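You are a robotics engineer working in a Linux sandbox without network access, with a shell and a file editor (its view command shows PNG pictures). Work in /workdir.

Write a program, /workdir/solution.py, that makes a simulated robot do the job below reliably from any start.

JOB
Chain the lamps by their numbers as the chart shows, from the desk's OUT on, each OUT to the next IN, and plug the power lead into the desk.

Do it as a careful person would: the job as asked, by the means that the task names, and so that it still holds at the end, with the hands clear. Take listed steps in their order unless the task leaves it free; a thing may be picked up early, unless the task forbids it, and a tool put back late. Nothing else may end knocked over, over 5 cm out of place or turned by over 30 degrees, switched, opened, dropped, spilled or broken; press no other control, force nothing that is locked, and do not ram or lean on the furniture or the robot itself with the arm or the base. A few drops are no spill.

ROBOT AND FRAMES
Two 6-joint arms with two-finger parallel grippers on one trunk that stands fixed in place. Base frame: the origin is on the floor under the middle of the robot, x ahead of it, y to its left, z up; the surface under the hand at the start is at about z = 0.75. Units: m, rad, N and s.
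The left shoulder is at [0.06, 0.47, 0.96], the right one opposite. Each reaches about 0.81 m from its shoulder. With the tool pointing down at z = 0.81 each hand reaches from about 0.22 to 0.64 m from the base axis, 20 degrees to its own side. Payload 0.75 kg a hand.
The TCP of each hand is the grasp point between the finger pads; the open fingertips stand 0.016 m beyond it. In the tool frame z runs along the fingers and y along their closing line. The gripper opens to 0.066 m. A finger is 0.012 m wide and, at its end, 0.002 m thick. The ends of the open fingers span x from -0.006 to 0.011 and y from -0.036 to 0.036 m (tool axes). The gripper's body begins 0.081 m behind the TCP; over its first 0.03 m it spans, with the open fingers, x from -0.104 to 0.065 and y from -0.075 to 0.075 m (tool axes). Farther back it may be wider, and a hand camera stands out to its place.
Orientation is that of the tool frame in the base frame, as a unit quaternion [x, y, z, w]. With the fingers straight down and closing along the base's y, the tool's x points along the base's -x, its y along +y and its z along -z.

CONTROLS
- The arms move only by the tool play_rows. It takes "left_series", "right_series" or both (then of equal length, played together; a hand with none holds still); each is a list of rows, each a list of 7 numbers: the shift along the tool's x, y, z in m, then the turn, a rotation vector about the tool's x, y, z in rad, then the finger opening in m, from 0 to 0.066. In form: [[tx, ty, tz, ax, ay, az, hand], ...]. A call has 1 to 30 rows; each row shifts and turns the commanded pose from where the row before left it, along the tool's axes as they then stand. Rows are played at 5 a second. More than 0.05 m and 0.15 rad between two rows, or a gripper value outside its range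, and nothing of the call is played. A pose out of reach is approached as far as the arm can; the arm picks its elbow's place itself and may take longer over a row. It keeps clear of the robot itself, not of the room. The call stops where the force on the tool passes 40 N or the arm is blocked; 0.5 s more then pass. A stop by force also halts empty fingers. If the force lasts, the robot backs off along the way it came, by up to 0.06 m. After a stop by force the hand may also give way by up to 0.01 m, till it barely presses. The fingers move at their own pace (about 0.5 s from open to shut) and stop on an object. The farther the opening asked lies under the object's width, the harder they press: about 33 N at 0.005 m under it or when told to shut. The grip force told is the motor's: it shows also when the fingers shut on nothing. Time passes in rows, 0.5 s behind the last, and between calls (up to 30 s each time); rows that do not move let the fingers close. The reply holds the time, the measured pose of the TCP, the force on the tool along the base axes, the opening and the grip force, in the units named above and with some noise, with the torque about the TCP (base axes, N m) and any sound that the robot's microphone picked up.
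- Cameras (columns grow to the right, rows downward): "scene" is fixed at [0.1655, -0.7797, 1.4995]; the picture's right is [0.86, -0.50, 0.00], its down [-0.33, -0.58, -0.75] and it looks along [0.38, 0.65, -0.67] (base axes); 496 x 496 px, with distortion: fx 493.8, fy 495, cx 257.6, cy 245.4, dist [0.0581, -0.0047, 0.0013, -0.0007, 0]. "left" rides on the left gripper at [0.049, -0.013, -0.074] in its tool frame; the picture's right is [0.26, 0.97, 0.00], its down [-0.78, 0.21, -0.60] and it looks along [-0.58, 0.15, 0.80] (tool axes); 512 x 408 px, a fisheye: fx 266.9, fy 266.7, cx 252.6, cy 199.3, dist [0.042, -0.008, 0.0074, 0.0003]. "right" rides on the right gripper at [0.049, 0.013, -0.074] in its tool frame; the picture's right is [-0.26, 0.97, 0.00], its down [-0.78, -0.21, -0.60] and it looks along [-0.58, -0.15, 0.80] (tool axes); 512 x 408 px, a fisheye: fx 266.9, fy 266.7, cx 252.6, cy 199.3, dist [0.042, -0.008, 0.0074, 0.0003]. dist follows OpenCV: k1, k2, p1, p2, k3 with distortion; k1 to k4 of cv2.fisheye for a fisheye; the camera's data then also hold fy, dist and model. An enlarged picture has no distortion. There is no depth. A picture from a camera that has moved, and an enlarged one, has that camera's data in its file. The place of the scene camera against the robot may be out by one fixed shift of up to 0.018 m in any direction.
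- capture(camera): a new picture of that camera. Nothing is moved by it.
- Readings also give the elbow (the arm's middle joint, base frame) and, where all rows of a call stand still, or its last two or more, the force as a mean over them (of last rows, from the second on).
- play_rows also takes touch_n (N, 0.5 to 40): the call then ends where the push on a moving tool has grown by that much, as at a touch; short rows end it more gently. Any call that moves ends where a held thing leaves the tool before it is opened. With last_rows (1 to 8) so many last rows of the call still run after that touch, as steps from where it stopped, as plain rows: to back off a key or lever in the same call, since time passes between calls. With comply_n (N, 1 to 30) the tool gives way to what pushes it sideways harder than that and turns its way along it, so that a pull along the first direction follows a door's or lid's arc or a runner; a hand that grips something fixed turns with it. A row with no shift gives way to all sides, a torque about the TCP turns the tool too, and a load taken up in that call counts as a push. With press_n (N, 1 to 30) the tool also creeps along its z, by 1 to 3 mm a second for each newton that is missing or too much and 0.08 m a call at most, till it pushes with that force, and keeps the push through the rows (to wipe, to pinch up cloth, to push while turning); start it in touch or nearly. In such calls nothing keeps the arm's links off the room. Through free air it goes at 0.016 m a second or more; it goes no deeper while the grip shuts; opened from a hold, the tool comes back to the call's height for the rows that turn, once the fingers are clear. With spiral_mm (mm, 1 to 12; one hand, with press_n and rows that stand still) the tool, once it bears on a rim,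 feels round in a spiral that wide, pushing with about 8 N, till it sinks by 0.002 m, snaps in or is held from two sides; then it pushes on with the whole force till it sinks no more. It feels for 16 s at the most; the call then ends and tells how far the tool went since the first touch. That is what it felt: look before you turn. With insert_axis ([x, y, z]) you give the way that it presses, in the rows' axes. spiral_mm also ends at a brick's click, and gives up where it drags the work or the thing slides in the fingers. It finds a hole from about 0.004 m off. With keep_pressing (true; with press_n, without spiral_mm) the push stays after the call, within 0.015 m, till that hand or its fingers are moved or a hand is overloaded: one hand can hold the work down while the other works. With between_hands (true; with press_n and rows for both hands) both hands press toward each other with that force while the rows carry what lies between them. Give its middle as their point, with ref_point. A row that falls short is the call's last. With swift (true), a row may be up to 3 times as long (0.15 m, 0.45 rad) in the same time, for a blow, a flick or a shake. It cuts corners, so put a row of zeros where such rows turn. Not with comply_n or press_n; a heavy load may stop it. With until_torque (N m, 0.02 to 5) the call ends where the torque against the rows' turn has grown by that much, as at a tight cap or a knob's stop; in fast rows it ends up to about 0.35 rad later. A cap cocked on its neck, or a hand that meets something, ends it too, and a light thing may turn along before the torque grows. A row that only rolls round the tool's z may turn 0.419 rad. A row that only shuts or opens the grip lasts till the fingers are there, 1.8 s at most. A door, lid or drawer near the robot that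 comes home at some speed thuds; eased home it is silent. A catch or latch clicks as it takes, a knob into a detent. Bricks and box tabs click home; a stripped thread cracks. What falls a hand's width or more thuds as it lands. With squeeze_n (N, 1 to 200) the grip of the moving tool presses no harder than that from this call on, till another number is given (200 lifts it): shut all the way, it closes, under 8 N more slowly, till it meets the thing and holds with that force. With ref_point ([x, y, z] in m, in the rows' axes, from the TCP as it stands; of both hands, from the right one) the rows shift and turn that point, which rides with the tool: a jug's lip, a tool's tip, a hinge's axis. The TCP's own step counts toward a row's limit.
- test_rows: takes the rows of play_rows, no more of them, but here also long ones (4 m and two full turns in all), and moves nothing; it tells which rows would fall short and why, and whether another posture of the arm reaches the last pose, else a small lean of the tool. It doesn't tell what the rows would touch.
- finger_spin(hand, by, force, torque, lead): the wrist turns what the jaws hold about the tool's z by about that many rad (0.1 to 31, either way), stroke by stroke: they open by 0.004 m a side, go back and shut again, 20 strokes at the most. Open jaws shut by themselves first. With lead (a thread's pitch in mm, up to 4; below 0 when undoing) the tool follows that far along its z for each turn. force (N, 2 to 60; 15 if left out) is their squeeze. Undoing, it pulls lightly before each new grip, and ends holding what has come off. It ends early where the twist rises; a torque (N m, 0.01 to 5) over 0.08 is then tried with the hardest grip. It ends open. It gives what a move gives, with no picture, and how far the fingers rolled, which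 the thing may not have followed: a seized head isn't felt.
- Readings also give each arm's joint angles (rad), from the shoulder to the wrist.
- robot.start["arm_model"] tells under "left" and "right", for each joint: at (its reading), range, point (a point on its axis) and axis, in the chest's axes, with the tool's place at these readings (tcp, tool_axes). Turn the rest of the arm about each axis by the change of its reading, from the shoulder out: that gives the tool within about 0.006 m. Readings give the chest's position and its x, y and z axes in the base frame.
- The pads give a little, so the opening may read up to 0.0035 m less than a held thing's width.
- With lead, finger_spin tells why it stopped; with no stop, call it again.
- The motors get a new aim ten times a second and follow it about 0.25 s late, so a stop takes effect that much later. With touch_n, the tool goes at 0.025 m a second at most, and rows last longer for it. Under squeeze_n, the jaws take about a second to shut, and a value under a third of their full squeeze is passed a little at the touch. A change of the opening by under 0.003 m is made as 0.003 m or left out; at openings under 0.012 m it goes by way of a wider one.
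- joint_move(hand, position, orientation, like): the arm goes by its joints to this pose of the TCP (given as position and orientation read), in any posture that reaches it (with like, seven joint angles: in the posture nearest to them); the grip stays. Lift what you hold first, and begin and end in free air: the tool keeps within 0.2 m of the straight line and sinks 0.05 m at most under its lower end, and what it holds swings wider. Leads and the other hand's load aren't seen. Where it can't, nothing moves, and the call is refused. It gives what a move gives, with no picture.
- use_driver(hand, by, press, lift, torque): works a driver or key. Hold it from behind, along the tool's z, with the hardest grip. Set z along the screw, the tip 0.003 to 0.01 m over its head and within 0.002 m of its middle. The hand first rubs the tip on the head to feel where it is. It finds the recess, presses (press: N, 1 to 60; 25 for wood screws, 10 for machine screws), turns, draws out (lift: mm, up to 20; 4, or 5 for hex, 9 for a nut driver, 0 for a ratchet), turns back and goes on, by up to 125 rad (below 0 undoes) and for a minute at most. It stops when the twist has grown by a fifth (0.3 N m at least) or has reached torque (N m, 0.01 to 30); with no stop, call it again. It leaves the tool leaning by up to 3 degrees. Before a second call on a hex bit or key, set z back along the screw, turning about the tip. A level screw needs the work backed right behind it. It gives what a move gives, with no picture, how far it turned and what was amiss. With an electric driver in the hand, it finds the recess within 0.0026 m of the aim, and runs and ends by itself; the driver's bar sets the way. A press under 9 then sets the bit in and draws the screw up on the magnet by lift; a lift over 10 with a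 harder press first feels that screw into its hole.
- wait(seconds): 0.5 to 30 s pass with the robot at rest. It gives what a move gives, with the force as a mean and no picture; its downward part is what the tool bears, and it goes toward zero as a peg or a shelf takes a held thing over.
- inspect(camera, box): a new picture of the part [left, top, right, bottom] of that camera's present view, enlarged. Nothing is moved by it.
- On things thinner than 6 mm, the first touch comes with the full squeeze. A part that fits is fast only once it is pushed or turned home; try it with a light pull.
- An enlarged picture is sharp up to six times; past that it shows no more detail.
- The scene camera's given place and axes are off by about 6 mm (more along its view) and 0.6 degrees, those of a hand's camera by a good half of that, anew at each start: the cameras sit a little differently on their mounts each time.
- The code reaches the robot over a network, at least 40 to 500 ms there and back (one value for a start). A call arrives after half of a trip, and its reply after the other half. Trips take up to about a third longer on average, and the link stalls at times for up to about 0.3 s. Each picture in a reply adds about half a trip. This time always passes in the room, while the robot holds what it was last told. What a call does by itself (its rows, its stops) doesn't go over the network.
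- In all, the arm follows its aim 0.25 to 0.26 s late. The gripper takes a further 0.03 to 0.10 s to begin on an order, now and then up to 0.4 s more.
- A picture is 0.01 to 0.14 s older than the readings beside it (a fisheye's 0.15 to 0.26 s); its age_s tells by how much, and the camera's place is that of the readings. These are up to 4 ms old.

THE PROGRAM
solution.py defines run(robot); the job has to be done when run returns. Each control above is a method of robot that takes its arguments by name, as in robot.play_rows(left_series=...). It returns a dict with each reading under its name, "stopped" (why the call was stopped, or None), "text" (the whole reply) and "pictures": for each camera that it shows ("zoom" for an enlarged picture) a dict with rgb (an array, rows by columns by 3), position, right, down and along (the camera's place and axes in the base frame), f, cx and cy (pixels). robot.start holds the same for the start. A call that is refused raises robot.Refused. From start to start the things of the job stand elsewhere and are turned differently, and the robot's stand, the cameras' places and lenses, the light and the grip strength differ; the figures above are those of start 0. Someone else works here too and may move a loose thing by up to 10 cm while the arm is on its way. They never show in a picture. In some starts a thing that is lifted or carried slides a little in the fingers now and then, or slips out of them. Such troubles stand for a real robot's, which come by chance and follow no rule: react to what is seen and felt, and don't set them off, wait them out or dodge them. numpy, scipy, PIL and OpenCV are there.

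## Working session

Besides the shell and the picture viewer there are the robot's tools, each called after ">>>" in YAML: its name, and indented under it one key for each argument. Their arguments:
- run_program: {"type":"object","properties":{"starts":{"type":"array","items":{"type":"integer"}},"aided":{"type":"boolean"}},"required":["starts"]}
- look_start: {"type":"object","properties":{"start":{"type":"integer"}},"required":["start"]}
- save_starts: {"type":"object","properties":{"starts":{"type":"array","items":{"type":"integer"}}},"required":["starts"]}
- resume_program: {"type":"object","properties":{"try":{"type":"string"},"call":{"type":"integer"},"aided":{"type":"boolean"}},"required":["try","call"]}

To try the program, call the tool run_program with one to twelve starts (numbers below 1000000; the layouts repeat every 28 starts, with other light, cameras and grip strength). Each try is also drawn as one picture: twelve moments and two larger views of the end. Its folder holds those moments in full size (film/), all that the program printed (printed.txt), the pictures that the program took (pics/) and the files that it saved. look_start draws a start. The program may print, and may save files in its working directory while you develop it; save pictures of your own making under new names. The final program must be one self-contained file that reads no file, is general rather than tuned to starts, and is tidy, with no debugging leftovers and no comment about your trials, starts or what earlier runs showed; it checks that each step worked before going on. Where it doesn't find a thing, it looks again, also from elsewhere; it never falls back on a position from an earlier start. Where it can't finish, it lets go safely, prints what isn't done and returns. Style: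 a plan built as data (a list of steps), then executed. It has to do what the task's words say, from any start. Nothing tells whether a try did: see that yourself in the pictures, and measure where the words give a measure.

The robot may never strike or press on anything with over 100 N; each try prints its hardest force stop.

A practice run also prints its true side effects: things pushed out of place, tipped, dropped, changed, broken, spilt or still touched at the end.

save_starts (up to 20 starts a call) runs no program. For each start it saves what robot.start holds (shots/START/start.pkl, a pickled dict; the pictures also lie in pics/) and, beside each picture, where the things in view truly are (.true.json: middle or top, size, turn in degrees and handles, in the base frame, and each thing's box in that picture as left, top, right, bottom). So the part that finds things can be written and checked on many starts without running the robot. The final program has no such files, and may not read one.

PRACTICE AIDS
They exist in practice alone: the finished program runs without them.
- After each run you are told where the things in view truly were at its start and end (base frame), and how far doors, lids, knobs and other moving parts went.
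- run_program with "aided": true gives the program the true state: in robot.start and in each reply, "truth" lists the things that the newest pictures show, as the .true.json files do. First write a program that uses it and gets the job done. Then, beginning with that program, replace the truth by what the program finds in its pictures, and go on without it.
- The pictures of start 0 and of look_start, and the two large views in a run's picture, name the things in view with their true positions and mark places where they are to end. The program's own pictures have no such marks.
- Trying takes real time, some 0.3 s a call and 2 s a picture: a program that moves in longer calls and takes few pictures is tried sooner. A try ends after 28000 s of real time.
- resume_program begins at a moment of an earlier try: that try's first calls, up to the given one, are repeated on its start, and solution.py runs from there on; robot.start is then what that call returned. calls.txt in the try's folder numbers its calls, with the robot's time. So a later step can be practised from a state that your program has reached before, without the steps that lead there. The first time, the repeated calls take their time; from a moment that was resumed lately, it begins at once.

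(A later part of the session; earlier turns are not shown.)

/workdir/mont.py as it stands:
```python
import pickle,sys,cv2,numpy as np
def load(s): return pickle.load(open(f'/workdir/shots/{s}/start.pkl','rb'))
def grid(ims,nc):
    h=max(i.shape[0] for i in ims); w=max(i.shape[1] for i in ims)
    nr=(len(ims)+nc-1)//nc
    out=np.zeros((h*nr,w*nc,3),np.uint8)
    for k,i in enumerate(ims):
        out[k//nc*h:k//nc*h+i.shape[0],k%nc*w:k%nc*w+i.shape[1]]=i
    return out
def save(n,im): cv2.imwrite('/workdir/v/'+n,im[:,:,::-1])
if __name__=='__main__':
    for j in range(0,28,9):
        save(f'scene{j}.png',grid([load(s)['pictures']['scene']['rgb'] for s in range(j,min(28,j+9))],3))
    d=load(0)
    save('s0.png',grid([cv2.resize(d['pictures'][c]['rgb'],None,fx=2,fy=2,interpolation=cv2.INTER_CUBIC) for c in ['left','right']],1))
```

```bash
cd /workdir; cat src/b_hand.py
```

```text
# ---------------------------------------------------------------- a hand and its arm

MOVING_JOINTS = [0, 1, 3, 4, 5, 6]
FINGER_END = 16 * MM
FINGER_SPAN = (-1.1 * MM, 9.2 * MM)     # along the tool's x, at the finger's end
FINGER_TAPER = (-0.19, 0.23, 0.34)      # growth ahead, behind and outward, up from its end
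FINGER_SPLAY = 0.1                      # how its inner face draws back, up from its end
# How far a joint's aim may lie from the joint before friction lets it move: middle, half width.
SLACK_MIDDLE = np.array([0.0, -8.0, 3.8, -2.0, -3.0, 0.0]) * 1e-3
SLACK_HALF = np.array([2.5, 14.3, 7.3, 2.5, 3.5, 2.0]) * 1e-3


def finger_outline(opening):
    (ahead, behind), (lead, trail, flare) = FINGER_SPAN, FINGER_TAPER
    parts = []
    for side in (1, -1):
        front = np.array([ahead, side * opening / 2, FINGER_END])
        back = np.array([behind, side * opening / 2, FINGER_END])
        parts += [segment(front, back, -Z, 6, 0.6),
                  segment(front, front + np.array([lead, 0, -1]) * 24 * MM, side * Y, 8),
                  segment(back, back + np.array([trail, side * flare, -1]) * 24 * MM, -X, 8)]
    return np.vstack(parts)


def finger_body(opening, side, length, margin):
    """Corners of a finger's sections from its end up, grown by a margin."""
    (ahead, behind), (lead, trail, flare) = FINGER_SPAN, FINGER_TAPER
    sections = []
    for up in np.linspace(0, length, 6):
        low = (ahead + lead * up - margin, opening / 2 + FINGER_SPLAY * up - margin,
               FINGER_END - up)
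        high = (behind + trail * up + margin, opening / 2 + flare * up + margin,
                FINGER_END - up + margin)
        sections.append(corners(low, high) * (1, side, 1))
    return np.vstack(sections)


class Hand:
    """One arm. Its methods take and give true poses, as far as it has learnt them."""

    def __init__(self, robot, name):
        self.robot, self.name = robot, name
        self.side = 1 if name == "left" else -1
        start, model = robot.start, robot.start["arm_model"][name]
        chest = frame(start["chest position"], np.array(start["chest axes"]).T)
        self.rest = np.array(model["at"])[MOVING_JOINTS]
        self.limits = np.array(model["range"])[MOVING_JOINTS].T
        self.pivots = place(chest, np.array(model["point"])[MOVING_JOINTS])
        self.axes = unit_vector(np.array(model["axis"])[MOVING_JOINTS]) @ chest[:3, :3].T
        axes = Rotation.from_matrix(np.array(model["tool_axes"]).T).as_matrix()
        self.rest_pose = chest @ frame(model["tcp"], axes)
        self.camera_view = View(start["pictures"][name])
        self.given_mount = inverse(self.rest_pose) @ self.camera_view.pose
        self.mount = self.given_mount
        self.errors = np.zeros(15)      # joint offsets, tool offset, shift of the arm's foot
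        self.slack = SLACK_MIDDLE.copy()
        self.aim = self.rest_pose
        self.opening = WIDE_OPEN
        self.note(start)

    # -- kinematics

    def chain(self, joints):
        """The tool's pose as the motors tell it, and its Jacobian."""
        pose, axes, pivots = np.eye(4), [], []
        for axis, pivot, angle in zip(self.axes, self.pivots, joints - self.rest):
            axes.append(pose[:3, :3] @ axis)
            pivots.append(place(pose, pivot))
            rotation = turn(axis * angle)
            pose = pose @ frame(pivot - rotation @ pivot, rotation)
        pose = pose @ self.rest_pose
        return pose, np.vstack([np.cross(axes, pose[:3, 3] - pivots).T, np.transpose(axes)])

    def solve(self, pose, joints):
        """Joint angles near the given ones at which the motors tell this pose."""
        for _ in range(40):
            reached, jacobian = self.chain(joints)
            miss = (between(reached, pose).reshape(2, 3) @ reached[:3, :3].T).ravel()
            if np.abs(miss).max() < 1e-5:
                break
            change = np.linalg.solve(jacobian.T @ jacobian + 1e-5 * np.eye(6), jacobian.T @ miss)
            joints = joints + change / max(1.0, np.abs(change).max() / 0.3)
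        return joints

    def true_pose(self, joints, errors=None):
        errors = self.errors if errors is None else errors
        return shifted(self.chain(joints + errors[:6])[0] @ motion(errors[6:12]), errors[12:])

    def true_joints(self, pose, joints):
        bare = shifted(pose, -self.errors[12:]) @ inverse(motion(self.errors[6:12]))
        return self.solve(bare, joints + self.errors[:6]) - self.errors[:6]

    @property
    def pose(self):
        return self.true_pose(self.joints)

    def note(self, reply):
        """Take in the readings of a reply."""
        rotation = Rotation.from_quat(reply[f"{self.name}_orientation"]).as_matrix()
        self.joints = self.solve(frame(reply[f"{self.name}_position"], rotation),
                                 np.array(reply[f"{self.name}_joint angles"])[MOVING_JOINTS])
        self.gap = reply[f"{self.name}_finger_gap"]
        self.force = np.array(reply[f"{self.name}_contact_force"])
        self.reply = reply

    # -- moving

    def rows_to(self, aims, pace):
        """Rows that lead the aim along straight lines through these poses."""
        rows = []
        for aim in aims:
            whole = between(self.aim, aim)
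            count = int(max(1, np.ceil(np.linalg.norm(whole[:3]) / pace),
                            np.ceil(np.linalg.norm(whole[3:]) / 0.12)))
            rows += [[*(turn(-whole[3:] * index / count) @ whole[:3] / count),
                      *(whole[3:] / count), self.opening] for index in range(count)]
            self.aim = aim
        return rows

    def play(self, rows, **options):
        """Play rows; tells why they were stopped, or None."""
        for first in range(0, len(rows), 30):
            series = [[float(value) for value in row] for row in rows[first:first + 30]]
            self.note(self.robot.play_rows(**{f"{self.name}_series": series}, **options))
            if self.reply["stopped"]:
                self.aim = self.chain(self.joints)[0]
                return self.reply["stopped"]
        return None

    def lead(self, goal, start):
        """Joint aims that bring the joints from start to goal against their friction."""
        return goal + self.slack + SLACK_HALF * np.tanh((goal - start) / 1.2e-3)

    def move(self, *poses, pace=0.03):
        """Go through the poses along straight lines."""
        aims, joints, last = [], self.joints, self.pose
        for pose in poses:
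            whole = between(last, pose)
            for share in np.linspace(0.2, 1, 5):
                before, joints = joints, self.true_joints(last @ motion(whole * share), joints)
            aims.append(self.chain(self.lead(joints, before))[0])
            last = pose
        stopped = self.play(self.rows_to(aims, pace))
        if stopped:
            raise Failure(f"the {self.name} arm was stopped: {stopped}")

    def settle(self, pose, tolerance, point=(0, 0, 0), tries=6):
        """Correct the pose in small steps till a point of the tool is within the tolerance."""
        for _ in range(tries):
            miss = place(pose, point) - place(self.pose, point)
            askew = np.linalg.norm(between(self.pose, pose)[3:])
            if np.all(np.abs(miss) < tolerance) and askew < DEG:
                return True
            start, goal = self.joints, self.true_joints(pose, self.joints)
            self.play(self.rows_to([self.chain(self.lead(goal, start))[0]], 0.01))
            self.slack += 0.4 * np.clip(goal - self.joints, -0.015, 0.015)
        return False

    def grip(self, opening, rows=1):
        self.opening = opening
        self.play([[0, 0, 0, 0, 0, 0, opening]] * rows)

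    # -- seeing

    def look(self, point=None, half=110):
        """A whole picture, or an enlarged one of the part round a point."""
        if point is None:
            view = View(self.robot.capture(camera=self.name)["pictures"][self.name])
        else:
            self.camera_view.pose = self.pose @ self.mount
            middle = np.clip(self.camera_view.project(point), half, self.camera_view.size - half)
            box = [int(value) for value in (*(middle - half), *(middle + half))]
            view = View(self.robot.inspect(camera=self.name, box=box)["pictures"]["zoom"])
        self.joints = view.joints = self.solve(view.pose @ inverse(self.given_mount), self.joints)
        self.locate(view)
        view.blocked = np.zeros(view.grey.shape, np.uint8)
        for side in (1, -1):
            body = finger_body(self.gap, side, 70 * MM, 0.7 * MM)
            view.blocked |= view.outline(place(view.tool, body))
        return view

    def locate(self, view):
        view.tool = self.true_pose(view.joints)
        view.pose = view.tool @ self.mount

    def find_fingers(self):
        """Measure where the camera truly sits against the fingers; tells whether it worked."""
        view = self.look(place(self.pose, (4 * MM, 0, 8 * MM)), half=135)
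        view.blocked[:] = 0
        image, edges = 1.5 * np.minimum(view.rgb.max(axis=2), 110), finger_outline(self.gap)
        shifts = np.array(list(product(np.arange(-8, 8.1, 1.0), repeat=3))) * MM
        rough = best_shift(view, image, view.tool, edges, shifts, depth=MM)[0]
        fit = fit_outline(view, image, rough, lambda _: edges, [3 * MM] * 3 + [0.2 * DEG] * 3,
                          (1.5, 1, 0.6), prior=view.tool)
        if fit.share > 0.7:
            self.mount = inverse(fit.pose) @ view.pose
        return fit.share > 0.7
```

```bash
cd /workdir; cat src/c_rig.py
```

```text
# ---------------------------------------------------------------- the lamps and the desk
# A unit's frame stands on the bench under the middle of its front, x pointing into it.

LAMP_COUNT = 5
SOCKET_HEIGHT = 23.6 * MM
LABEL_CENTRE = np.array([19.3 * MM, 0, 50.9 * MM])
LABEL_HALF = (14.05 * MM, 18.05 * MM)
SURVEY_TILT = 35 * DEG


@dataclass(eq=False)
class Socket:
    unit: "Unit" = field(repr=False)
    offset: float
    round: bool = False
    lead: str = None        # colour of the plug that sits in it

    @property
    def centre(self):
        return np.array([0, self.offset, SOCKET_HEIGHT])

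    @property
    def pose(self):
        return self.unit.pose @ frame(self.centre)

    def outline(self, count=5):
        plate = rectangle(self.centre, Y * 13.05 * MM, Z * 10 * MM, count=count)
        if not self.round:
            return np.vstack([plate, rectangle(self.centre, Y * 6.5 * MM, Z * 4.5 * MM, -1, count)])
        angles = np.linspace(0, 2 * np.pi, 3 * count, endpoint=False)[:, None]
        out = Y * np.cos(angles) + Z * np.sin(angles)
        hole = np.c_[self.centre + out * 3.25 * MM, np.cross(X, out), -out, 0 * angles]
        return np.vstack([plate, hole])


class Unit:
    """A lamp or the desk."""

    def __init__(self, pose, is_desk=False, dc_side=1):
        self.pose, self.is_desk = pose, is_desk
        half = 35 * MM if is_desk else 28 * MM
        self.sockets = [Socket(self, side * half, is_desk and side == dc_side) for side in (1, -1)]
        self.digit_scores = np.zeros(LAMP_COUNT)
        self.lettering = np.zeros(2)

    def outline(self, _=None):
        parts = [socket.outline() for socket in self.sockets if not socket.lead]
        if not self.is_desk:
            parts.append(rectangle(LABEL_CENTRE, X * LABEL_HALF[0], Y * LABEL_HALF[1]))
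        return np.vstack(parts) if parts else self.sockets[0].outline()


def label_places(view):
    """Middles of the yellow number labels: yellow patches with print on them, amid black."""
    red, green, blue = view.rgb.transpose(2, 0, 1)
    yellow = (red > 60) & (green > 0.65 * red) & (green < 1.15 * red) & (blue < 0.55 * green)
    places = []
    for contour in cv2.findContours(yellow.astype(np.uint8), cv2.RETR_EXTERNAL,
                                    cv2.CHAIN_APPROX_NONE)[0]:
        hull = cv2.convexHull(contour)
        if cv2.contourArea(hull) < 60 or not view.shows(hull[:, 0].astype(float)).all():
            continue
        points = view.on_level(hull[:, 0], BENCH + LABEL_CENTRE[2])
        middle, sides, _ = cv2.minAreaRect((points[:, :2] / MM).astype(np.float32))
        patch = cv2.fillConvexPoly(np.zeros(yellow.shape, np.uint8), hull, 1)
        rim = cv2.dilate(patch, np.ones((9, 9))) > cv2.dilate(patch, np.ones((5, 5)))
        amid_black = np.median(view.rgb[rim][:, 1]) < 0.55 * np.median(green[patch > 0])
        if 18 < min(sides) < 42 and 26 < max(sides) < 58 and amid_black:
            places.append(np.r_[np.array(middle) * MM, BENCH + LABEL_CENTRE[2]])
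    return places


def label_print(view, pose):
    """The print on a lamp's label, upright, 12 by 9 cells, with mean 0 and length 1."""
    down, right = np.meshgrid(np.linspace(12, -12, 48), np.linspace(9, -9, 36), indexing="ij")
    pixels = view.project(place(pose, LABEL_CENTRE + np.dstack([down, right, 0 * down]) * MM))
    if not view.shows(pixels).all():
        return None
    ink = -cv2.resize(sample(view.rgb[..., 0], pixels), (9, 12), interpolation=cv2.INTER_AREA)
    return unit_vector((ink - ink.mean()).ravel())


class Rig:
    """The row of lamps with the desk, and the calibration of both arms against it."""

    ERROR_SPREAD = np.r_[[1.5 * DEG] * 3, [3 * DEG] * 3, [3 * MM] * 3, [0.7 * DEG] * 3, [3 * MM] * 3]
    PICTURE_SPREAD = np.r_[[0.5 * MM] * 3, [0.15 * DEG] * 3]

    def __init__(self, hands):
        self.hands = hands
        self.units = []
        self.sightings = []

    @property
    def front(self):
        """The x of the row's foremost face."""
        return min(unit.pose[0, 3] for unit in self.units)

    def record(self, hand, view, fits):
        """Keep what a picture told of some units, and adjust the whole to it."""
        seen = [(unit, inverse(view.pose) @ fit.pose, fit.weights / 2, fit.target / 2)
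                for unit, fit in fits]
        self.sightings.append((hand, view.joints, seen))
        self.adjust()
        hand.locate(view)

    def adjust(self):
        """Least squares over the arms' errors and the units' places, by all sightings."""
        size = 15 * len(self.hands) + 3 * len(self.units)
        for _ in range(3):
            normal, pull = np.eye(size) * 1e-3, np.zeros(size)
            for index, hand in enumerate(self.hands):
                own = np.arange(15) + 15 * index
                normal[own, own] += self.ERROR_SPREAD ** -2
                pull[own] -= hand.errors * self.ERROR_SPREAD ** -2
            for sighting in self.sightings:
                rows, wanted = self.equations(*sighting, size)
                normal += rows.T @ rows
                pull += rows.T @ wanted
            change = np.linalg.solve(normal, pull)
            for index, hand in enumerate(self.hands):
                hand.errors = hand.errors + change[15 * index:15 * index + 15]
            for unit, (x, y, yaw) in zip(self.units, change[15 * len(self.hands):].reshape(-1, 3)):
                unit.pose = unit.pose @ motion(np.array([x, y, 0, 0, 0, yaw]))

    def equations(self, hand, joints, seen, size):
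        """Whitened rows that one picture adds to the adjustment."""
        tool = hand.true_pose(joints)
        effect = np.column_stack([between(tool, hand.true_pose(joints, hand.errors + change))
                                  for change in np.eye(15) * 1e-5]) / 1e-5
        rows, loose, wanted = np.zeros((6 * len(seen), size)), [], []
        for index, (unit, measured, weights, target) in enumerate(seen):
            local = inverse(unit.pose) @ tool
            rotation, origin = local[:3, :3], local[:3, 3]
            carried = -weights @ np.block([[rotation, np.cross(origin, rotation.T).T],
                                           [np.zeros((3, 3)), rotation]])
            own = 15 * self.hands.index(hand)
            its = 15 * len(self.hands) + 3 * self.units.index(unit)
            rows[6 * index:6 * index + 6, own:own + 15] = carried @ effect
            rows[6 * index:6 * index + 6, its:its + 3] = weights[:, [0, 1, 5]]
            loose.append(carried * self.PICTURE_SPREAD)
            wanted.append(target - weights @ between(tool @ hand.mount @ measured, unit.pose))
        loose = np.vstack(loose)
        whiten = np.linalg.inv(np.linalg.cholesky(np.eye(len(loose)) + loose @ loose.T))
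        return whiten @ rows, whiten @ np.concatenate(wanted)

    def sight_lamps(self, hand, view):
        """Find the lamps of a near picture by their labels; gives how many it showed."""
        fits = []
        for centre in label_places(view):
            if np.linalg.norm(centre - view.eye) > 0.27:
                continue
            lamp, pose = Unit(None), level(centre - LABEL_CENTRE)
            edges, spread = lamp.outline(), [20 * MM] * 3 + [4 * DEG] * 3
            label = edges[-20:]
            pose = fit_outline(view, view.rgb[..., 0], pose, lambda _: label, spread, (5, 3, 2)).pose
            shifts = np.array(list(product([0], *[np.arange(-6, 6.1)] * 2))) * MM
            rough = best_shift(view, view.grey, pose, edges[:-20], shifts)[0]
            rough = fit_outline(view, view.grey, rough, lambda _: edges[:-20], spread, (2, 1.5)).pose
            fit = fit_outline(view, view.grey, rough, lamp.outline, spread, (3, 2, 1.5, 1, 1),
                              prior=level(pose[:3, 3]))
            if fit.share < 0.8 or fit.visible.mean() < 0.8:
                continue
            known = [unit for unit in self.units
                     if abs(unit.pose[1, 3] - fit.pose[1, 3]) < 55 * MM and not unit.is_desk]
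            if known:
                lamp = known[0]
            else:
                lamp.pose = level((*fit.pose[:2, 3], BENCH))
                self.units.append(lamp)
            fits.append((lamp, fit))
            self.read(view, lamp, fit.pose)
        if fits:
            self.record(hand, view, fits)
        return len(fits)

    @staticmethod
    def read(view, lamp, pose):
        """Add up the evidence for a lamp's number and for which socket has the wider word."""
        weight = (0.15 / np.linalg.norm(pose[:3, 3] - view.eye)) ** 2
        printed = label_print(view, pose)
        if printed is not None:
            lamp.digit_scores += weight * (DIGITS @ printed)
        flanks = np.array(list(product([0], np.r_[-15:-9, 10:16], np.arange(14, 22)))) * MM
        for index, socket in enumerate(lamp.sockets):
            pixels = view.project(place(pose, socket.centre + flanks))
            lamp.lettering[index] += weight * sample(view.grey, pixels).mean()

    def sight_desk(self, hand, view):
        """Look for the desk's pair of sockets beside the lamps; tells whether it is there."""
        lamps_y = np.array([unit.pose[1, 3] for unit in self.units])
        along = np.arange(-0.15, 0.15, 1.5 * MM) + view.eye[1]
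        along = along[np.abs(along[:, None] - lamps_y).min(axis=1) > 0.1]
        if not len(along):
            return False
        shifts = np.array(list(product(np.arange(-25, 40, 1.5) * MM, along, [0])))
        found = []
        for dc_side in (1, -1):
            desk = Unit(None, True, dc_side)
            pose, score = best_shift(view, view.grey, level((self.front, 0, BENCH)),
                                     desk.outline()[::2], shifts)
            found.append((score, pose, desk))
        _, pose, desk = max(found, key=lambda entry: entry[0])
        fit = fit_outline(view, view.grey, pose, desk.outline, [4 * MM] * 3 + [1.5 * DEG] * 3,
                          (2, 1.5, 1, 1))
        if fit.share < 0.8 or fit.visible.mean() < 0.8:
            return False
        desk.pose = level((*fit.pose[:2, 3], BENCH))
        self.units.append(desk)
        self.record(hand, view, [(desk, fit)])
        return True

    def sight_again(self, hand, view):
        """Use the known units that a picture shows clearly to refine the calibration."""
        fits = []
        for unit in self.units:
            edges = unit.outline()
            shown = view.shows(view.project(place(unit.pose, edges[:, :3])))
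            if shown.sum() < 35 or np.linalg.norm(unit.pose[:3, 3] - view.eye) > 0.3:
                continue
            shifts = np.array(list(product([0], *[np.arange(-4, 4.1)] * 2))) * MM
            rough = best_shift(view, view.grey, unit.pose, edges, shifts)[0]
            fit = fit_outline(view, view.grey, rough, unit.outline, [3 * MM] * 3 + [DEG] * 3,
                              (2, 1.2, 0.8), prior=unit.pose)
            if fit.share > 0.8 and fit.agreeing.sum() > 30:
                fits.append((unit, fit))
        if fits:
            self.record(hand, view, fits)
```

```bash
cd /workdir; cat src/d_plugs.py; cat dev.py; cat exp.py; cat off.py; cat t5.py
```

```text
# ---------------------------------------------------------------- plugs
# A plug's frame sits in the middle of its body's front, x pointing along its tip.

POWER = "black"
HUES = {"yellow": (56, 13), "orange": (29, 12), "red": (1, 14), "blue": (215, 22)}
LEAD_COLOURS = (*HUES, "white")
BENCH_COLOUR = np.array([101.0, 140.0, 122.0])
MAP_CELL = 2 * MM


def box(back, front, width, height):
    """Low and high corner of a box round the x axis, from millimetres."""
    return np.array([[back, -width / 2, -height / 2], [front, width / 2, height / 2]]) * MM


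BODY = box(-31.5, 0, 17, 15.2)
BOOT = box(-44, -31, 11, 11)
LEAD_TIP = box(0, 11, 11.9, 8)
POWER_TIP = box(0, 9, 4, 4)


def balanced(view):
    """The picture, scaled so that the bench has its usual colour."""
    red, green, blue = view.rgb.transpose(2, 0, 1)
    bench = (green > 1.17 * red) & (green > 1.02 * blue) & (blue > 0.97 * red) & (green > 45)
    if bench.mean() < 0.02:
        return view.rgb
    usual = np.median(view.rgb[bench], axis=0)
    tint = BENCH_COLOUR / usual * usual[1] / BENCH_COLOUR[1]
    lit = np.percentile(green[bench], 70) / 1.05
    return (view.rgb * tint * BENCH_COLOUR[1] / lit).astype(np.float32)


def colour_masks(view):
    """For each colour of lead, and for the bench, the pixels that have it."""
    smooth = cv2.GaussianBlur(balanced(view), (0, 0), 0.7)
    hue, saturation, value = cv2.cvtColor(smooth / 255, cv2.COLOR_RGB2HSV).transpose(2, 0, 1)

    def near(middle, half):
        return np.abs((hue - middle + 180) % 360 - 180) < half

    masks = {colour: near(*HUES[colour]) & (saturation > 0.43) & (value > 0.2) for colour in HUES}
    masks["bench"] = near(150, 35) & (saturation > 0.16) & (value > 0.17)
    masks["white"] = (saturation < 0.22) & (value > 0.52) & ~masks["bench"]
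    masks[POWER] = (value < 0.36) & (saturation < 0.3) & ~masks["bench"] | (value < 0.14)
    return masks


def colour_strength(view, colour):
    """An image that is high on things of this colour and low on the bench."""
    red, green, blue = balanced(view).transpose(2, 0, 1)
    total = red + green + blue + 30
    if colour == POWER:
        return -green
    if colour == "white":
        return 0.7 * red + 400 * (red - green) / total
    if colour == "blue":
        return 400 * (blue - 0.6 * green - 0.4 * red) / total
    if colour == "yellow":
        return 300 * (red - blue) / total
    return 300 * (red - 0.5 * green - 0.5 * blue) / total


def silhouette(eye, low, high, rounding=0.0, count=6):
    """Outline of a box with rounded edges, as seen from a point of its own frame."""
    low, high = np.array(low) + rounding, np.array(high) - rounding
    parts = []
    for along in range(3):
        first, second = (along + 1) % 3, (along + 2) % 3
        for signs in product((-1, 1), repeat=2):
            start = low.copy()
            start[[first, second]] = np.where(np.array(signs) > 0, high[[first, second]],
                                              low[[first, second]])
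            facing = (eye - start)[[first, second]] * signs > 0
            if facing[0] != facing[1]:
                axis = np.eye(3)[along]
                out = unit_vector(np.cross(axis, eye - start))
                out *= np.sign(out[[first, second]] @ signs)
                start += out * rounding
                parts.append(segment(start, start + axis * (high - low), out,
                                     count * (2 if along == 0 else 1), 0.85))
    return np.vstack(parts)


@dataclass(eq=False)
class Plug:
    colour: str
    pose: np.ndarray
    quality: float = 0.0

    @property
    def tip(self):
        return POWER_TIP if self.colour == POWER else LEAD_TIP

    @property
    def middle(self):
        return place(self.pose, BODY.mean(axis=0))

    def outline(self, view, pose, with_tip):
        eye = place(inverse(pose), view.eye)
        body = silhouette(eye, *BODY, 1.7 * MM, 10)
        body = body[~pierces(eye, body[:, :3], *BOOT)]
        if not with_tip:
            return body
        tip = silhouette(eye, *self.tip, count=10)
        tip[:, 9] = 1
        return np.vstack([body, tip[~pierces(eye, tip[:, :3], *BODY)]])

    def refine(self, view, spread, reaches, with_tip=False, prior=None):
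        """Fit the plug's outline to a picture."""
        fit = fit_outline(view, colour_strength(view, self.colour), self.pose,
                          lambda pose: self.outline(view, pose, with_tip), spread, reaches,
                          prior, least=2.5)
        self.pose, self.quality = fit.pose, fit.share
        return fit

    def hide(self, view):
        """Mark the part of a picture that the plug covers."""
        for part in (BODY, self.tip):
            grown = corners(part[0] - 0.5 * MM, part[1] + 0.5 * MM)
            view.blocked |= view.outline(place(self.pose, grown))


def plug_patterns(tip, yaw):
    """Filters for a plug seen from above: its body, what stands round it, and its tip."""
    offsets = np.arange(-20, 21) * MAP_CELL
    x, y = np.meshgrid(offsets, offsets, indexing="ij")
    ahead = x * np.cos(yaw) + y * np.sin(yaw)
    aside = np.abs(y * np.cos(yaw) - x * np.sin(yaw))
    end, side = -BODY[0, 0] / 2, BODY[1, 1]

    def patch(back, front, inner, outer):
        inside = (ahead > back) & (ahead < front) & (aside >= inner) & (aside < outer)
        return inside.astype(np.float32) / max(inside.sum(), 1)

    body = patch(-end + MM, end - MM, 0, side - MM)
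    around = (0.4 * patch(-end - 20 * MM, -end - 4 * MM, 0, 2.5 * MM)
              - 0.3 * patch(-end - 14 * MM, -end - 4 * MM, 6 * MM, side + 2 * MM)
              - 0.5 * patch(-end, end, side + 3 * MM, side + 7 * MM)
              - 0.2 * patch(end + 4 * MM, end + 11 * MM, 0, side)
              - 0.3 * patch(end + 16 * MM, end + 23 * MM, 0, 5 * MM))
    return body, around, patch(end + 3 * MM, end + 9 * MM, 0, tip[1, 1])


def find_plugs(view, colours, front):
    """The plugs of these colours that lie on the bench before the row's front."""
    xs = np.arange(view.eye[0] - 0.16, front, MAP_CELL)
    ys = np.arange(view.eye[1] - 0.26, view.eye[1] + 0.26, MAP_CELL)
    ground = np.stack(np.meshgrid(xs, ys, [BENCH + 9 * MM], indexing="ij"), axis=-1)[:, :, 0]
    pixels = view.project(ground)
    shown = view.shows(pixels).astype(np.float32)
    masks = colour_masks(view)
    covered = (1 - sample(masks["bench"].astype(np.float32), pixels)) * shown
    yaws = np.arange(-180, 180, 10) * DEG
    plugs = []
    for colour in colours:
        own = sample(masks[colour].astype(np.float32), pixels) * shown
        if cv2.blur(own, (5, 5)).max() < 0.8:
            continue
        scores = []
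        for yaw in yaws:
            body, around, tip = plug_patterns(Plug(colour, None).tip, yaw)
            filled = cv2.filter2D(own, -1, body, borderType=cv2.BORDER_CONSTANT)
            scores.append((filled + cv2.filter2D(own, -1, around, borderType=cv2.BORDER_CONSTANT)
                           + 0.2 * cv2.filter2D(covered, -1, tip, borderType=cv2.BORDER_CONSTANT))
                          * (filled > 0.65))
        best, which = np.max(scores, axis=0), np.argmax(scores, axis=0)
        for _ in range(3):
            cell = np.unravel_index(best.argmax(), best.shape)
            if best[cell] < 0.7:
                break
            middle = level((*ground[cell][:2], BENCH + BODY[1, 2]), yaws[which[cell]])
            plug = Plug(colour, middle @ frame(-BODY.mean(axis=0)))
            plug.score = best[cell]
            plug.refine(view, np.r_[5 * MM, 5 * MM, MM, 2 * DEG, 2 * DEG, 10 * DEG], (4, 2.5, 1.5))
            if plug.quality > 0.3:
                plugs.append(plug)
            local = np.abs(place(inverse(middle), ground))
            best[(local[..., 0] < 25 * MM) & (local[..., 1] < 13 * MM)] = 0
    return plugs

# ================= dev helpers
import pickle as _pk, time as _time
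np.set_printoptions(suppress=True,linewidth=200,precision=2)
LOG=[]
def keep(tag,**k):
    k={a:(_slim(b) if isinstance(b,View) else b) for a,b in k.items()}
    _pk.dump(dict(tag=tag,**k),open('log.pkl','ab'))
def _slim(v):
    d=dict(v.__dict__); d['rgb']=v.rgb.astype(np.uint8); 
    return {k:d[k] for k in('rgb','size','focal','centre','fisheye','pose','joints','tool','blocked')}
def mm(v): return np.round(np.asarray(v)*1000,1)
def six(v): return '%6.1f %6.1f %6.1f | %5.1f %5.1f %5.1f'%(*(v[:3]*1000),*(v[3:]/DEG))
def p6(T): return six(between(np.eye(4),T))

_play=Hand.play
def _logged(self,rows,**o):
    aim=self.aim; q0=self.joints.copy(); r=_play(self,rows,**o); R=self.reply
    keep('call',hand=self.name,aim=self.solve(aim,self.joints),q=self.joints.copy(),q0=q0,F=np.array(R[self.name+'_contact_force']),T=np.array(R[self.name+'_wrist_torque']),J=self.chain(self.joints)[1],stopped=r,heard=R.get('heard'),clock=R['clock'],n=len(rows),gap=self.gap,mean=R.get(self.name+'_mean force'))
    if r or R.get('heard'): print('   !!',r,R.get('heard'))
    return r
Hand.play=_logged
DIGITS=np.zeros((5,108))
def survey(robot):
    hands=[Hand(robot,n) for n in('left','right')]; rig=Rig(hands)
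    for h in hands: h.move(pointing((.30,.40*h.side,1.0),0))
    for h in hands:
        h.move(pointing((.27,.16*h.side,.95),0))
        print('fingers',h.find_fingers(),six(between(h.given_mount,h.mount)))
        h.move(pointing((.36,.12*h.side,1.02),30*DEG))
        v=h.look(); L=label_places(v)
        x=np.median([l[0] for l in L])-.02
        for y in ([.10,.0] if h.side>0 else [-.06,-.20,-.33,-.46]):
            h.move(pointing((x-.07,y,.89),SURVEY_TILT)); v=h.look(); n=rig.sight_lamps(h,v); keep('near',view=v,hand=h.name,errors=h.errors,mount=h.mount)
        if h.side>0:
            y=max(u.pose[1,3] for u in rig.units)+.13
            h.move(pointing((x-.07,y,.89),SURVEY_TILT)); v=h.look(); print('desk',rig.sight_desk(h,v))
            h.move(pointing((rig.front-.09,y-.05,.93),-5*DEG)); v=h.look(); rig.sight_again(h,v)
        h.move(pointing((.30,.40*h.side,1.0),0))
    rig.units.sort(key=lambda u:-u.pose[1,3])
    for u in rig.units: print(u.is_desk,p6(u.pose))
    return hands,rig
GRASP=pointing((-18*MM,0,12.5*MM),30*DEG)
def say(h,t=''):
    r=h.reply; print(t,'t=%.1f'%r['clock'],'pose',p6(h.pose@inverse(pointing((0,0,0),30*DEG))),'F',h.force,'gap',mm(h.gap),r['stopped'])
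def one(h,rig,colour,sock,pick):
    h.opening=WIDE_OPEN
    h.move(pointing((rig.front-.11,sock.pose[1,3],.93),0*DEG)); v=h.look(); rig.sight_again(h,v); keep('over',view=v)
    P=find_plugs(v,[colour],rig.front-.01); print([(p.colour,p6(p.pose)) for p in P])
    P=[p for p in P if p.pose[0,3]<rig.front-.01]
    p=pick(P,key=lambda p:p.pose[1,3])
    flat=lambda p: level((*p.pose[:2,3],BENCH+7.5*MM),heading(p.pose))
    h.opening=34*MM
    h.move(shifted(flat(p)@GRASP,Z*.07),flat(p)@frame((-.012,0,.03))@GRASP)
    v=h.look(p.middle,half=90); old=p.pose
    f=p.refine(v,np.r_[4*MM,4*MM,2*MM,2*DEG,2*DEG,6*DEG],(4,2.5,1.5,1)); print('hover',p6(p.pose),p.quality,six(between(old,p.pose))); keep('hover',view=v,plug=p.pose,colour=colour)
    g=level(p.pose[:3,3],heading(p.pose))@GRASP
    h.move(shifted(g,Z*.012),g,pace=.01); say(h,'down'); print('   miss',six(between(g,h.pose)))
    v=h.look(p.middle,half=90); f=p.refine(v,np.r_[2*MM,2*MM,2*MM,2*DEG,2*DEG,3*DEG],(2.5,1.5,1)); print('at',p6(p.pose),p.quality); keep('at',view=v,plug=p.pose,colour=colour)
    h.grip(0.0); say(h,'shut')
    held=inverse(h.pose)@p.pose
    h.move(shifted(h.pose,Z*.025),pace=.015); say(h,'lift')
    def see_plug(v,held,tip=True):
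        B=v.blocked; v.blocked=0*B; p.pose=pr=v.tool@held; sp=np.r_[[2*MM]*3,[2*DEG]*3]
        p.refine(v,sp,(2,1.2)); p.refine(v,sp,(1,.6,.5),tip,pr); v.blocked=B; p.hide(v)
        return inverse(v.tool)@p.pose
    def see_socket(v,S):
        ed=Socket(None,0).outline(10); ed[:,2]-=SOCKET_HEIGHT
        sh=np.array(list(product([0],*[np.arange(-4,4.1,.5)]*2)))*MM
        r=best_shift(v,v.grey,S,ed,sh,depth=.7*MM)[0]
        g=fit_outline(v,v.grey,r,lambda _:ed,[2*MM]*3+[.3*DEG]*3,(1,.6,.5),prior=S)
        return g
    S=sock.pose
    tipf=frame(X*.011)
    at=lambda d,y=0,z=0: S@frame((d*MM,y*MM,z*MM))@inverse(held@tipf)
    rel=lambda: inverse(S)@h.pose@held@tipf
    h.move(at(-50,0,8),at(-30,-2*h.side,0)); say(h,'pre')
    v=h.look(place(sock.pose,-X*.015),half=90); held=see_plug(v,held); g=see_socket(v,S)
    print('held',six(between(inverse(GRASP),held)),p.quality,'socket',six(between(S,g.pose)),g.share,g.agreeing.sum()); S=g.pose
    keep('pre',view=v,plug=p.pose,unit=S@frame(-sock.centre),colour=colour,offset=sock.offset)
    K=np.array([65,250,350,48,150,15.])
    drift=np.zeros(3)
    def glide(goalpose,force=0,learn=0,back=False):
        start,goal=h.joints,h.true_joints(goalpose,h.joints)
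        if force: start=h.true_joints(shifted(goalpose,-S[:3,0]*.01*np.sign(force)),goal)
        J=h.chain(goal)[1]; Fv=S[:3,0]*force; w=np.r_[Fv,np.cross(goalpose[:3,:3]@held[:3,3],Fv)]
        st=h.play(h.rows_to([shifted(h.chain(h.lead(goal,start)+J.T@w/K)[0],drift)],.005))
        drift[:]+=learn*(goalpose[:3,3]-h.pose[:3,3])
        return st
    rng=np.random.default_rng(int(robot_seed[0])); robot_seed[0]+=1
    for k in range(N_TRIALS+1):
        y,z=rng.uniform(-2.2,2.2,2) if k<N_TRIALS else (0,0)
        t=[]
        for d,l in((-14,.9),(-8,.6),(-4,.5)): glide(at(d,y,z),learn=l); t.append(mm(rel()[:3,3]-np.array([d,y,z])*MM))
        v=h.look(place(sock.pose,-X*.012),half=70); h2=see_plug(v,held); g=see_socket(v,S); r0=rel()[:3,3]
        vis=(inverse(g.pose)@p.pose@tipf)[:3,3]
        R=[]; F=[]
        for d,f in((-1,0),(1,2),(2,6)):
            glide(at(d,y,z),f); R.append(rel()[:3,3]); F.append(h.force)
        v=h.look(place(sock.pose,-X*.012),half=70); h3=see_plug(v,held); g2=see_socket(v,S); vis2=(inverse(g2.pose)@p.pose@tipf)[:3,3]
        keep('trial',want=(y,z),r0=r0,vis=vis,R=R,F=F,vis2=vis2,t=t,hand=h.name,colour=colour,view=v,plug=p.pose,unit=g2.pose@frame(-sock.centre),offset=sock.offset)
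        print('%5.1f %5.1f'%(y,z),'err',*t,'vis-kin',mm(vis-r0),'|',*[mm(r) for r in R],mm(vis2),F[-1])
        if k<N_TRIALS:
            r=rel()[:3,3]/MM
            if r[0]>-.5: glide(at(-2,r[1],r[2]),-4)
            glide(at(-22,0,0)); held=h2
    if rel()[0,3]>-.5*MM:
        for force in (10,15,20,25,30):
            r=rel()[:3,3]/MM
            st=glide(at(r[0]+2,r[1],r[2]),force); print('  push',force,p6(rel()),h.force,h.reply.get('heard'))
            if st or h.reply.get('heard'): break
    v=h.look(place(sock.pose,-X*.01),half=80); see_plug(v,held,False); keep('in',view=v,plug=p.pose,unit=S@frame(-sock.centre),colour=colour,offset=sock.offset)
    h.play(h.rows_to([h.chain(h.joints+h.slack)[0]],.006)); print('  relax',p6(rel()),h.force)
    h.grip(32*MM); print('  open',p6(rel()),h.force)
    h.move(shifted(h.pose,(-.015,0,.04)),pace=.015)
    v=h.look(place(sock.pose,-X*.01),half=100); keep('after',view=v,unit=S@frame(-sock.centre),colour=colour,offset=sock.offset)
    sock.lead=colour
N_TRIALS=10; robot_seed=[0]
def run(robot):
    robot_seed[0]=abs(robot.start['left_position'][0]*1e4)
    hands,rig=survey(robot)
    L,R=hands
    one(L,rig,'yellow',rig.units[0].sockets[1],max)
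    L.move(pointing((.30,.40,1.0),0))
    one(R,rig,'orange',rig.units[-1].sockets[0],min)
import glob,pickle,sys,os
exec(''.join(open(f).read() for f in sorted(glob.glob('/workdir/src/*.py'))))
from mont import grid,save
np.set_printoptions(suppress=True,linewidth=200,precision=2)
def mm(v): return np.round(np.asarray(v)*1000,1)
def six(v): return '%6.1f %6.1f %6.1f | %5.1f %5.1f %5.1f'%(*(v[:3]*1000),*(v[3:]/DEG))
def p6(T): return six(between(np.eye(4),T))
def unview(d):
    v=View.__new__(View); v.__dict__.update(d); v.rgb=v.rgb.astype(np.float32); v.grey=v.rgb.mean(2); return v
def logs(run,tag=None):
    out=[]
    with open(f'/workdir/runs/{run}/log.pkl','rb') as f:
        while True:
            try: e=pickle.load(f)
            except EOFError: break
            if tag is None or e['tag'] in tag.split(','):
                if 'view' in e: e['view']=unview(e['view'])
                out.append(e)
    return out
def show(v,pts=(),k=1,gamma=1,col=(255,0,255)):
    im=(255*(v.rgb/255)**gamma).astype(np.uint8)
    if k!=1: im=cv2.resize(im,None,fx=k,fy=k,interpolation=cv2.INTER_CUBIC)
    if v.blocked is not None:
        for c in cv2.findContours(v.blocked,cv2.RETR_LIST,cv2.CHAIN_APPROX_NONE)[0]: cv2.polylines(im,[(c*k).astype(np.int32)],True,(0,200,255))
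    for P in pts:
        for u in v.project(np.atleast_2d(P)):
            if abs(u).max()<3000: cv2.circle(im,tuple(((u+.5)*k-.5).round().astype(int)),1,col,-1)
    return im

def reblock(v,gap,margin=.7*MM):
    v.blocked=np.zeros(v.grey.shape,np.uint8)
    for side in(1,-1): v.blocked|=v.outline(place(v.tool,finger_body(gap,side,70*MM,margin)))
from off import *
run=sys.argv[1]
L=logs(run,'hover,at,held,pre,tip,in,after')
ims=[]
for e in L:
    v=e['view']; pts=[]
    if 'plug' in e:
        p=Plug(e['colour'],e['plug']); s=p.shape
        pts.append(place(p.pose,np.vstack([p.body_outline(v,p.pose)[:,:3],silhouette(place(inverse(p.pose),v.eye),(0,-s.tip_width/2,-s.tip_height/2),(s.tip_length,s.tip_width/2,s.tip_height/2))[:,:3]])))
    if 'unit' in e:
        pts.append(place(e['unit'],Socket(None,e['offset']).outline()[:,:3]))
    im=show(v,pts,gamma=.8); cv2.putText(im,e['tag'],(5,20),0,.7,(255,255,255),2); ims.append(im)
save('a.png',grid(ims,4))
```

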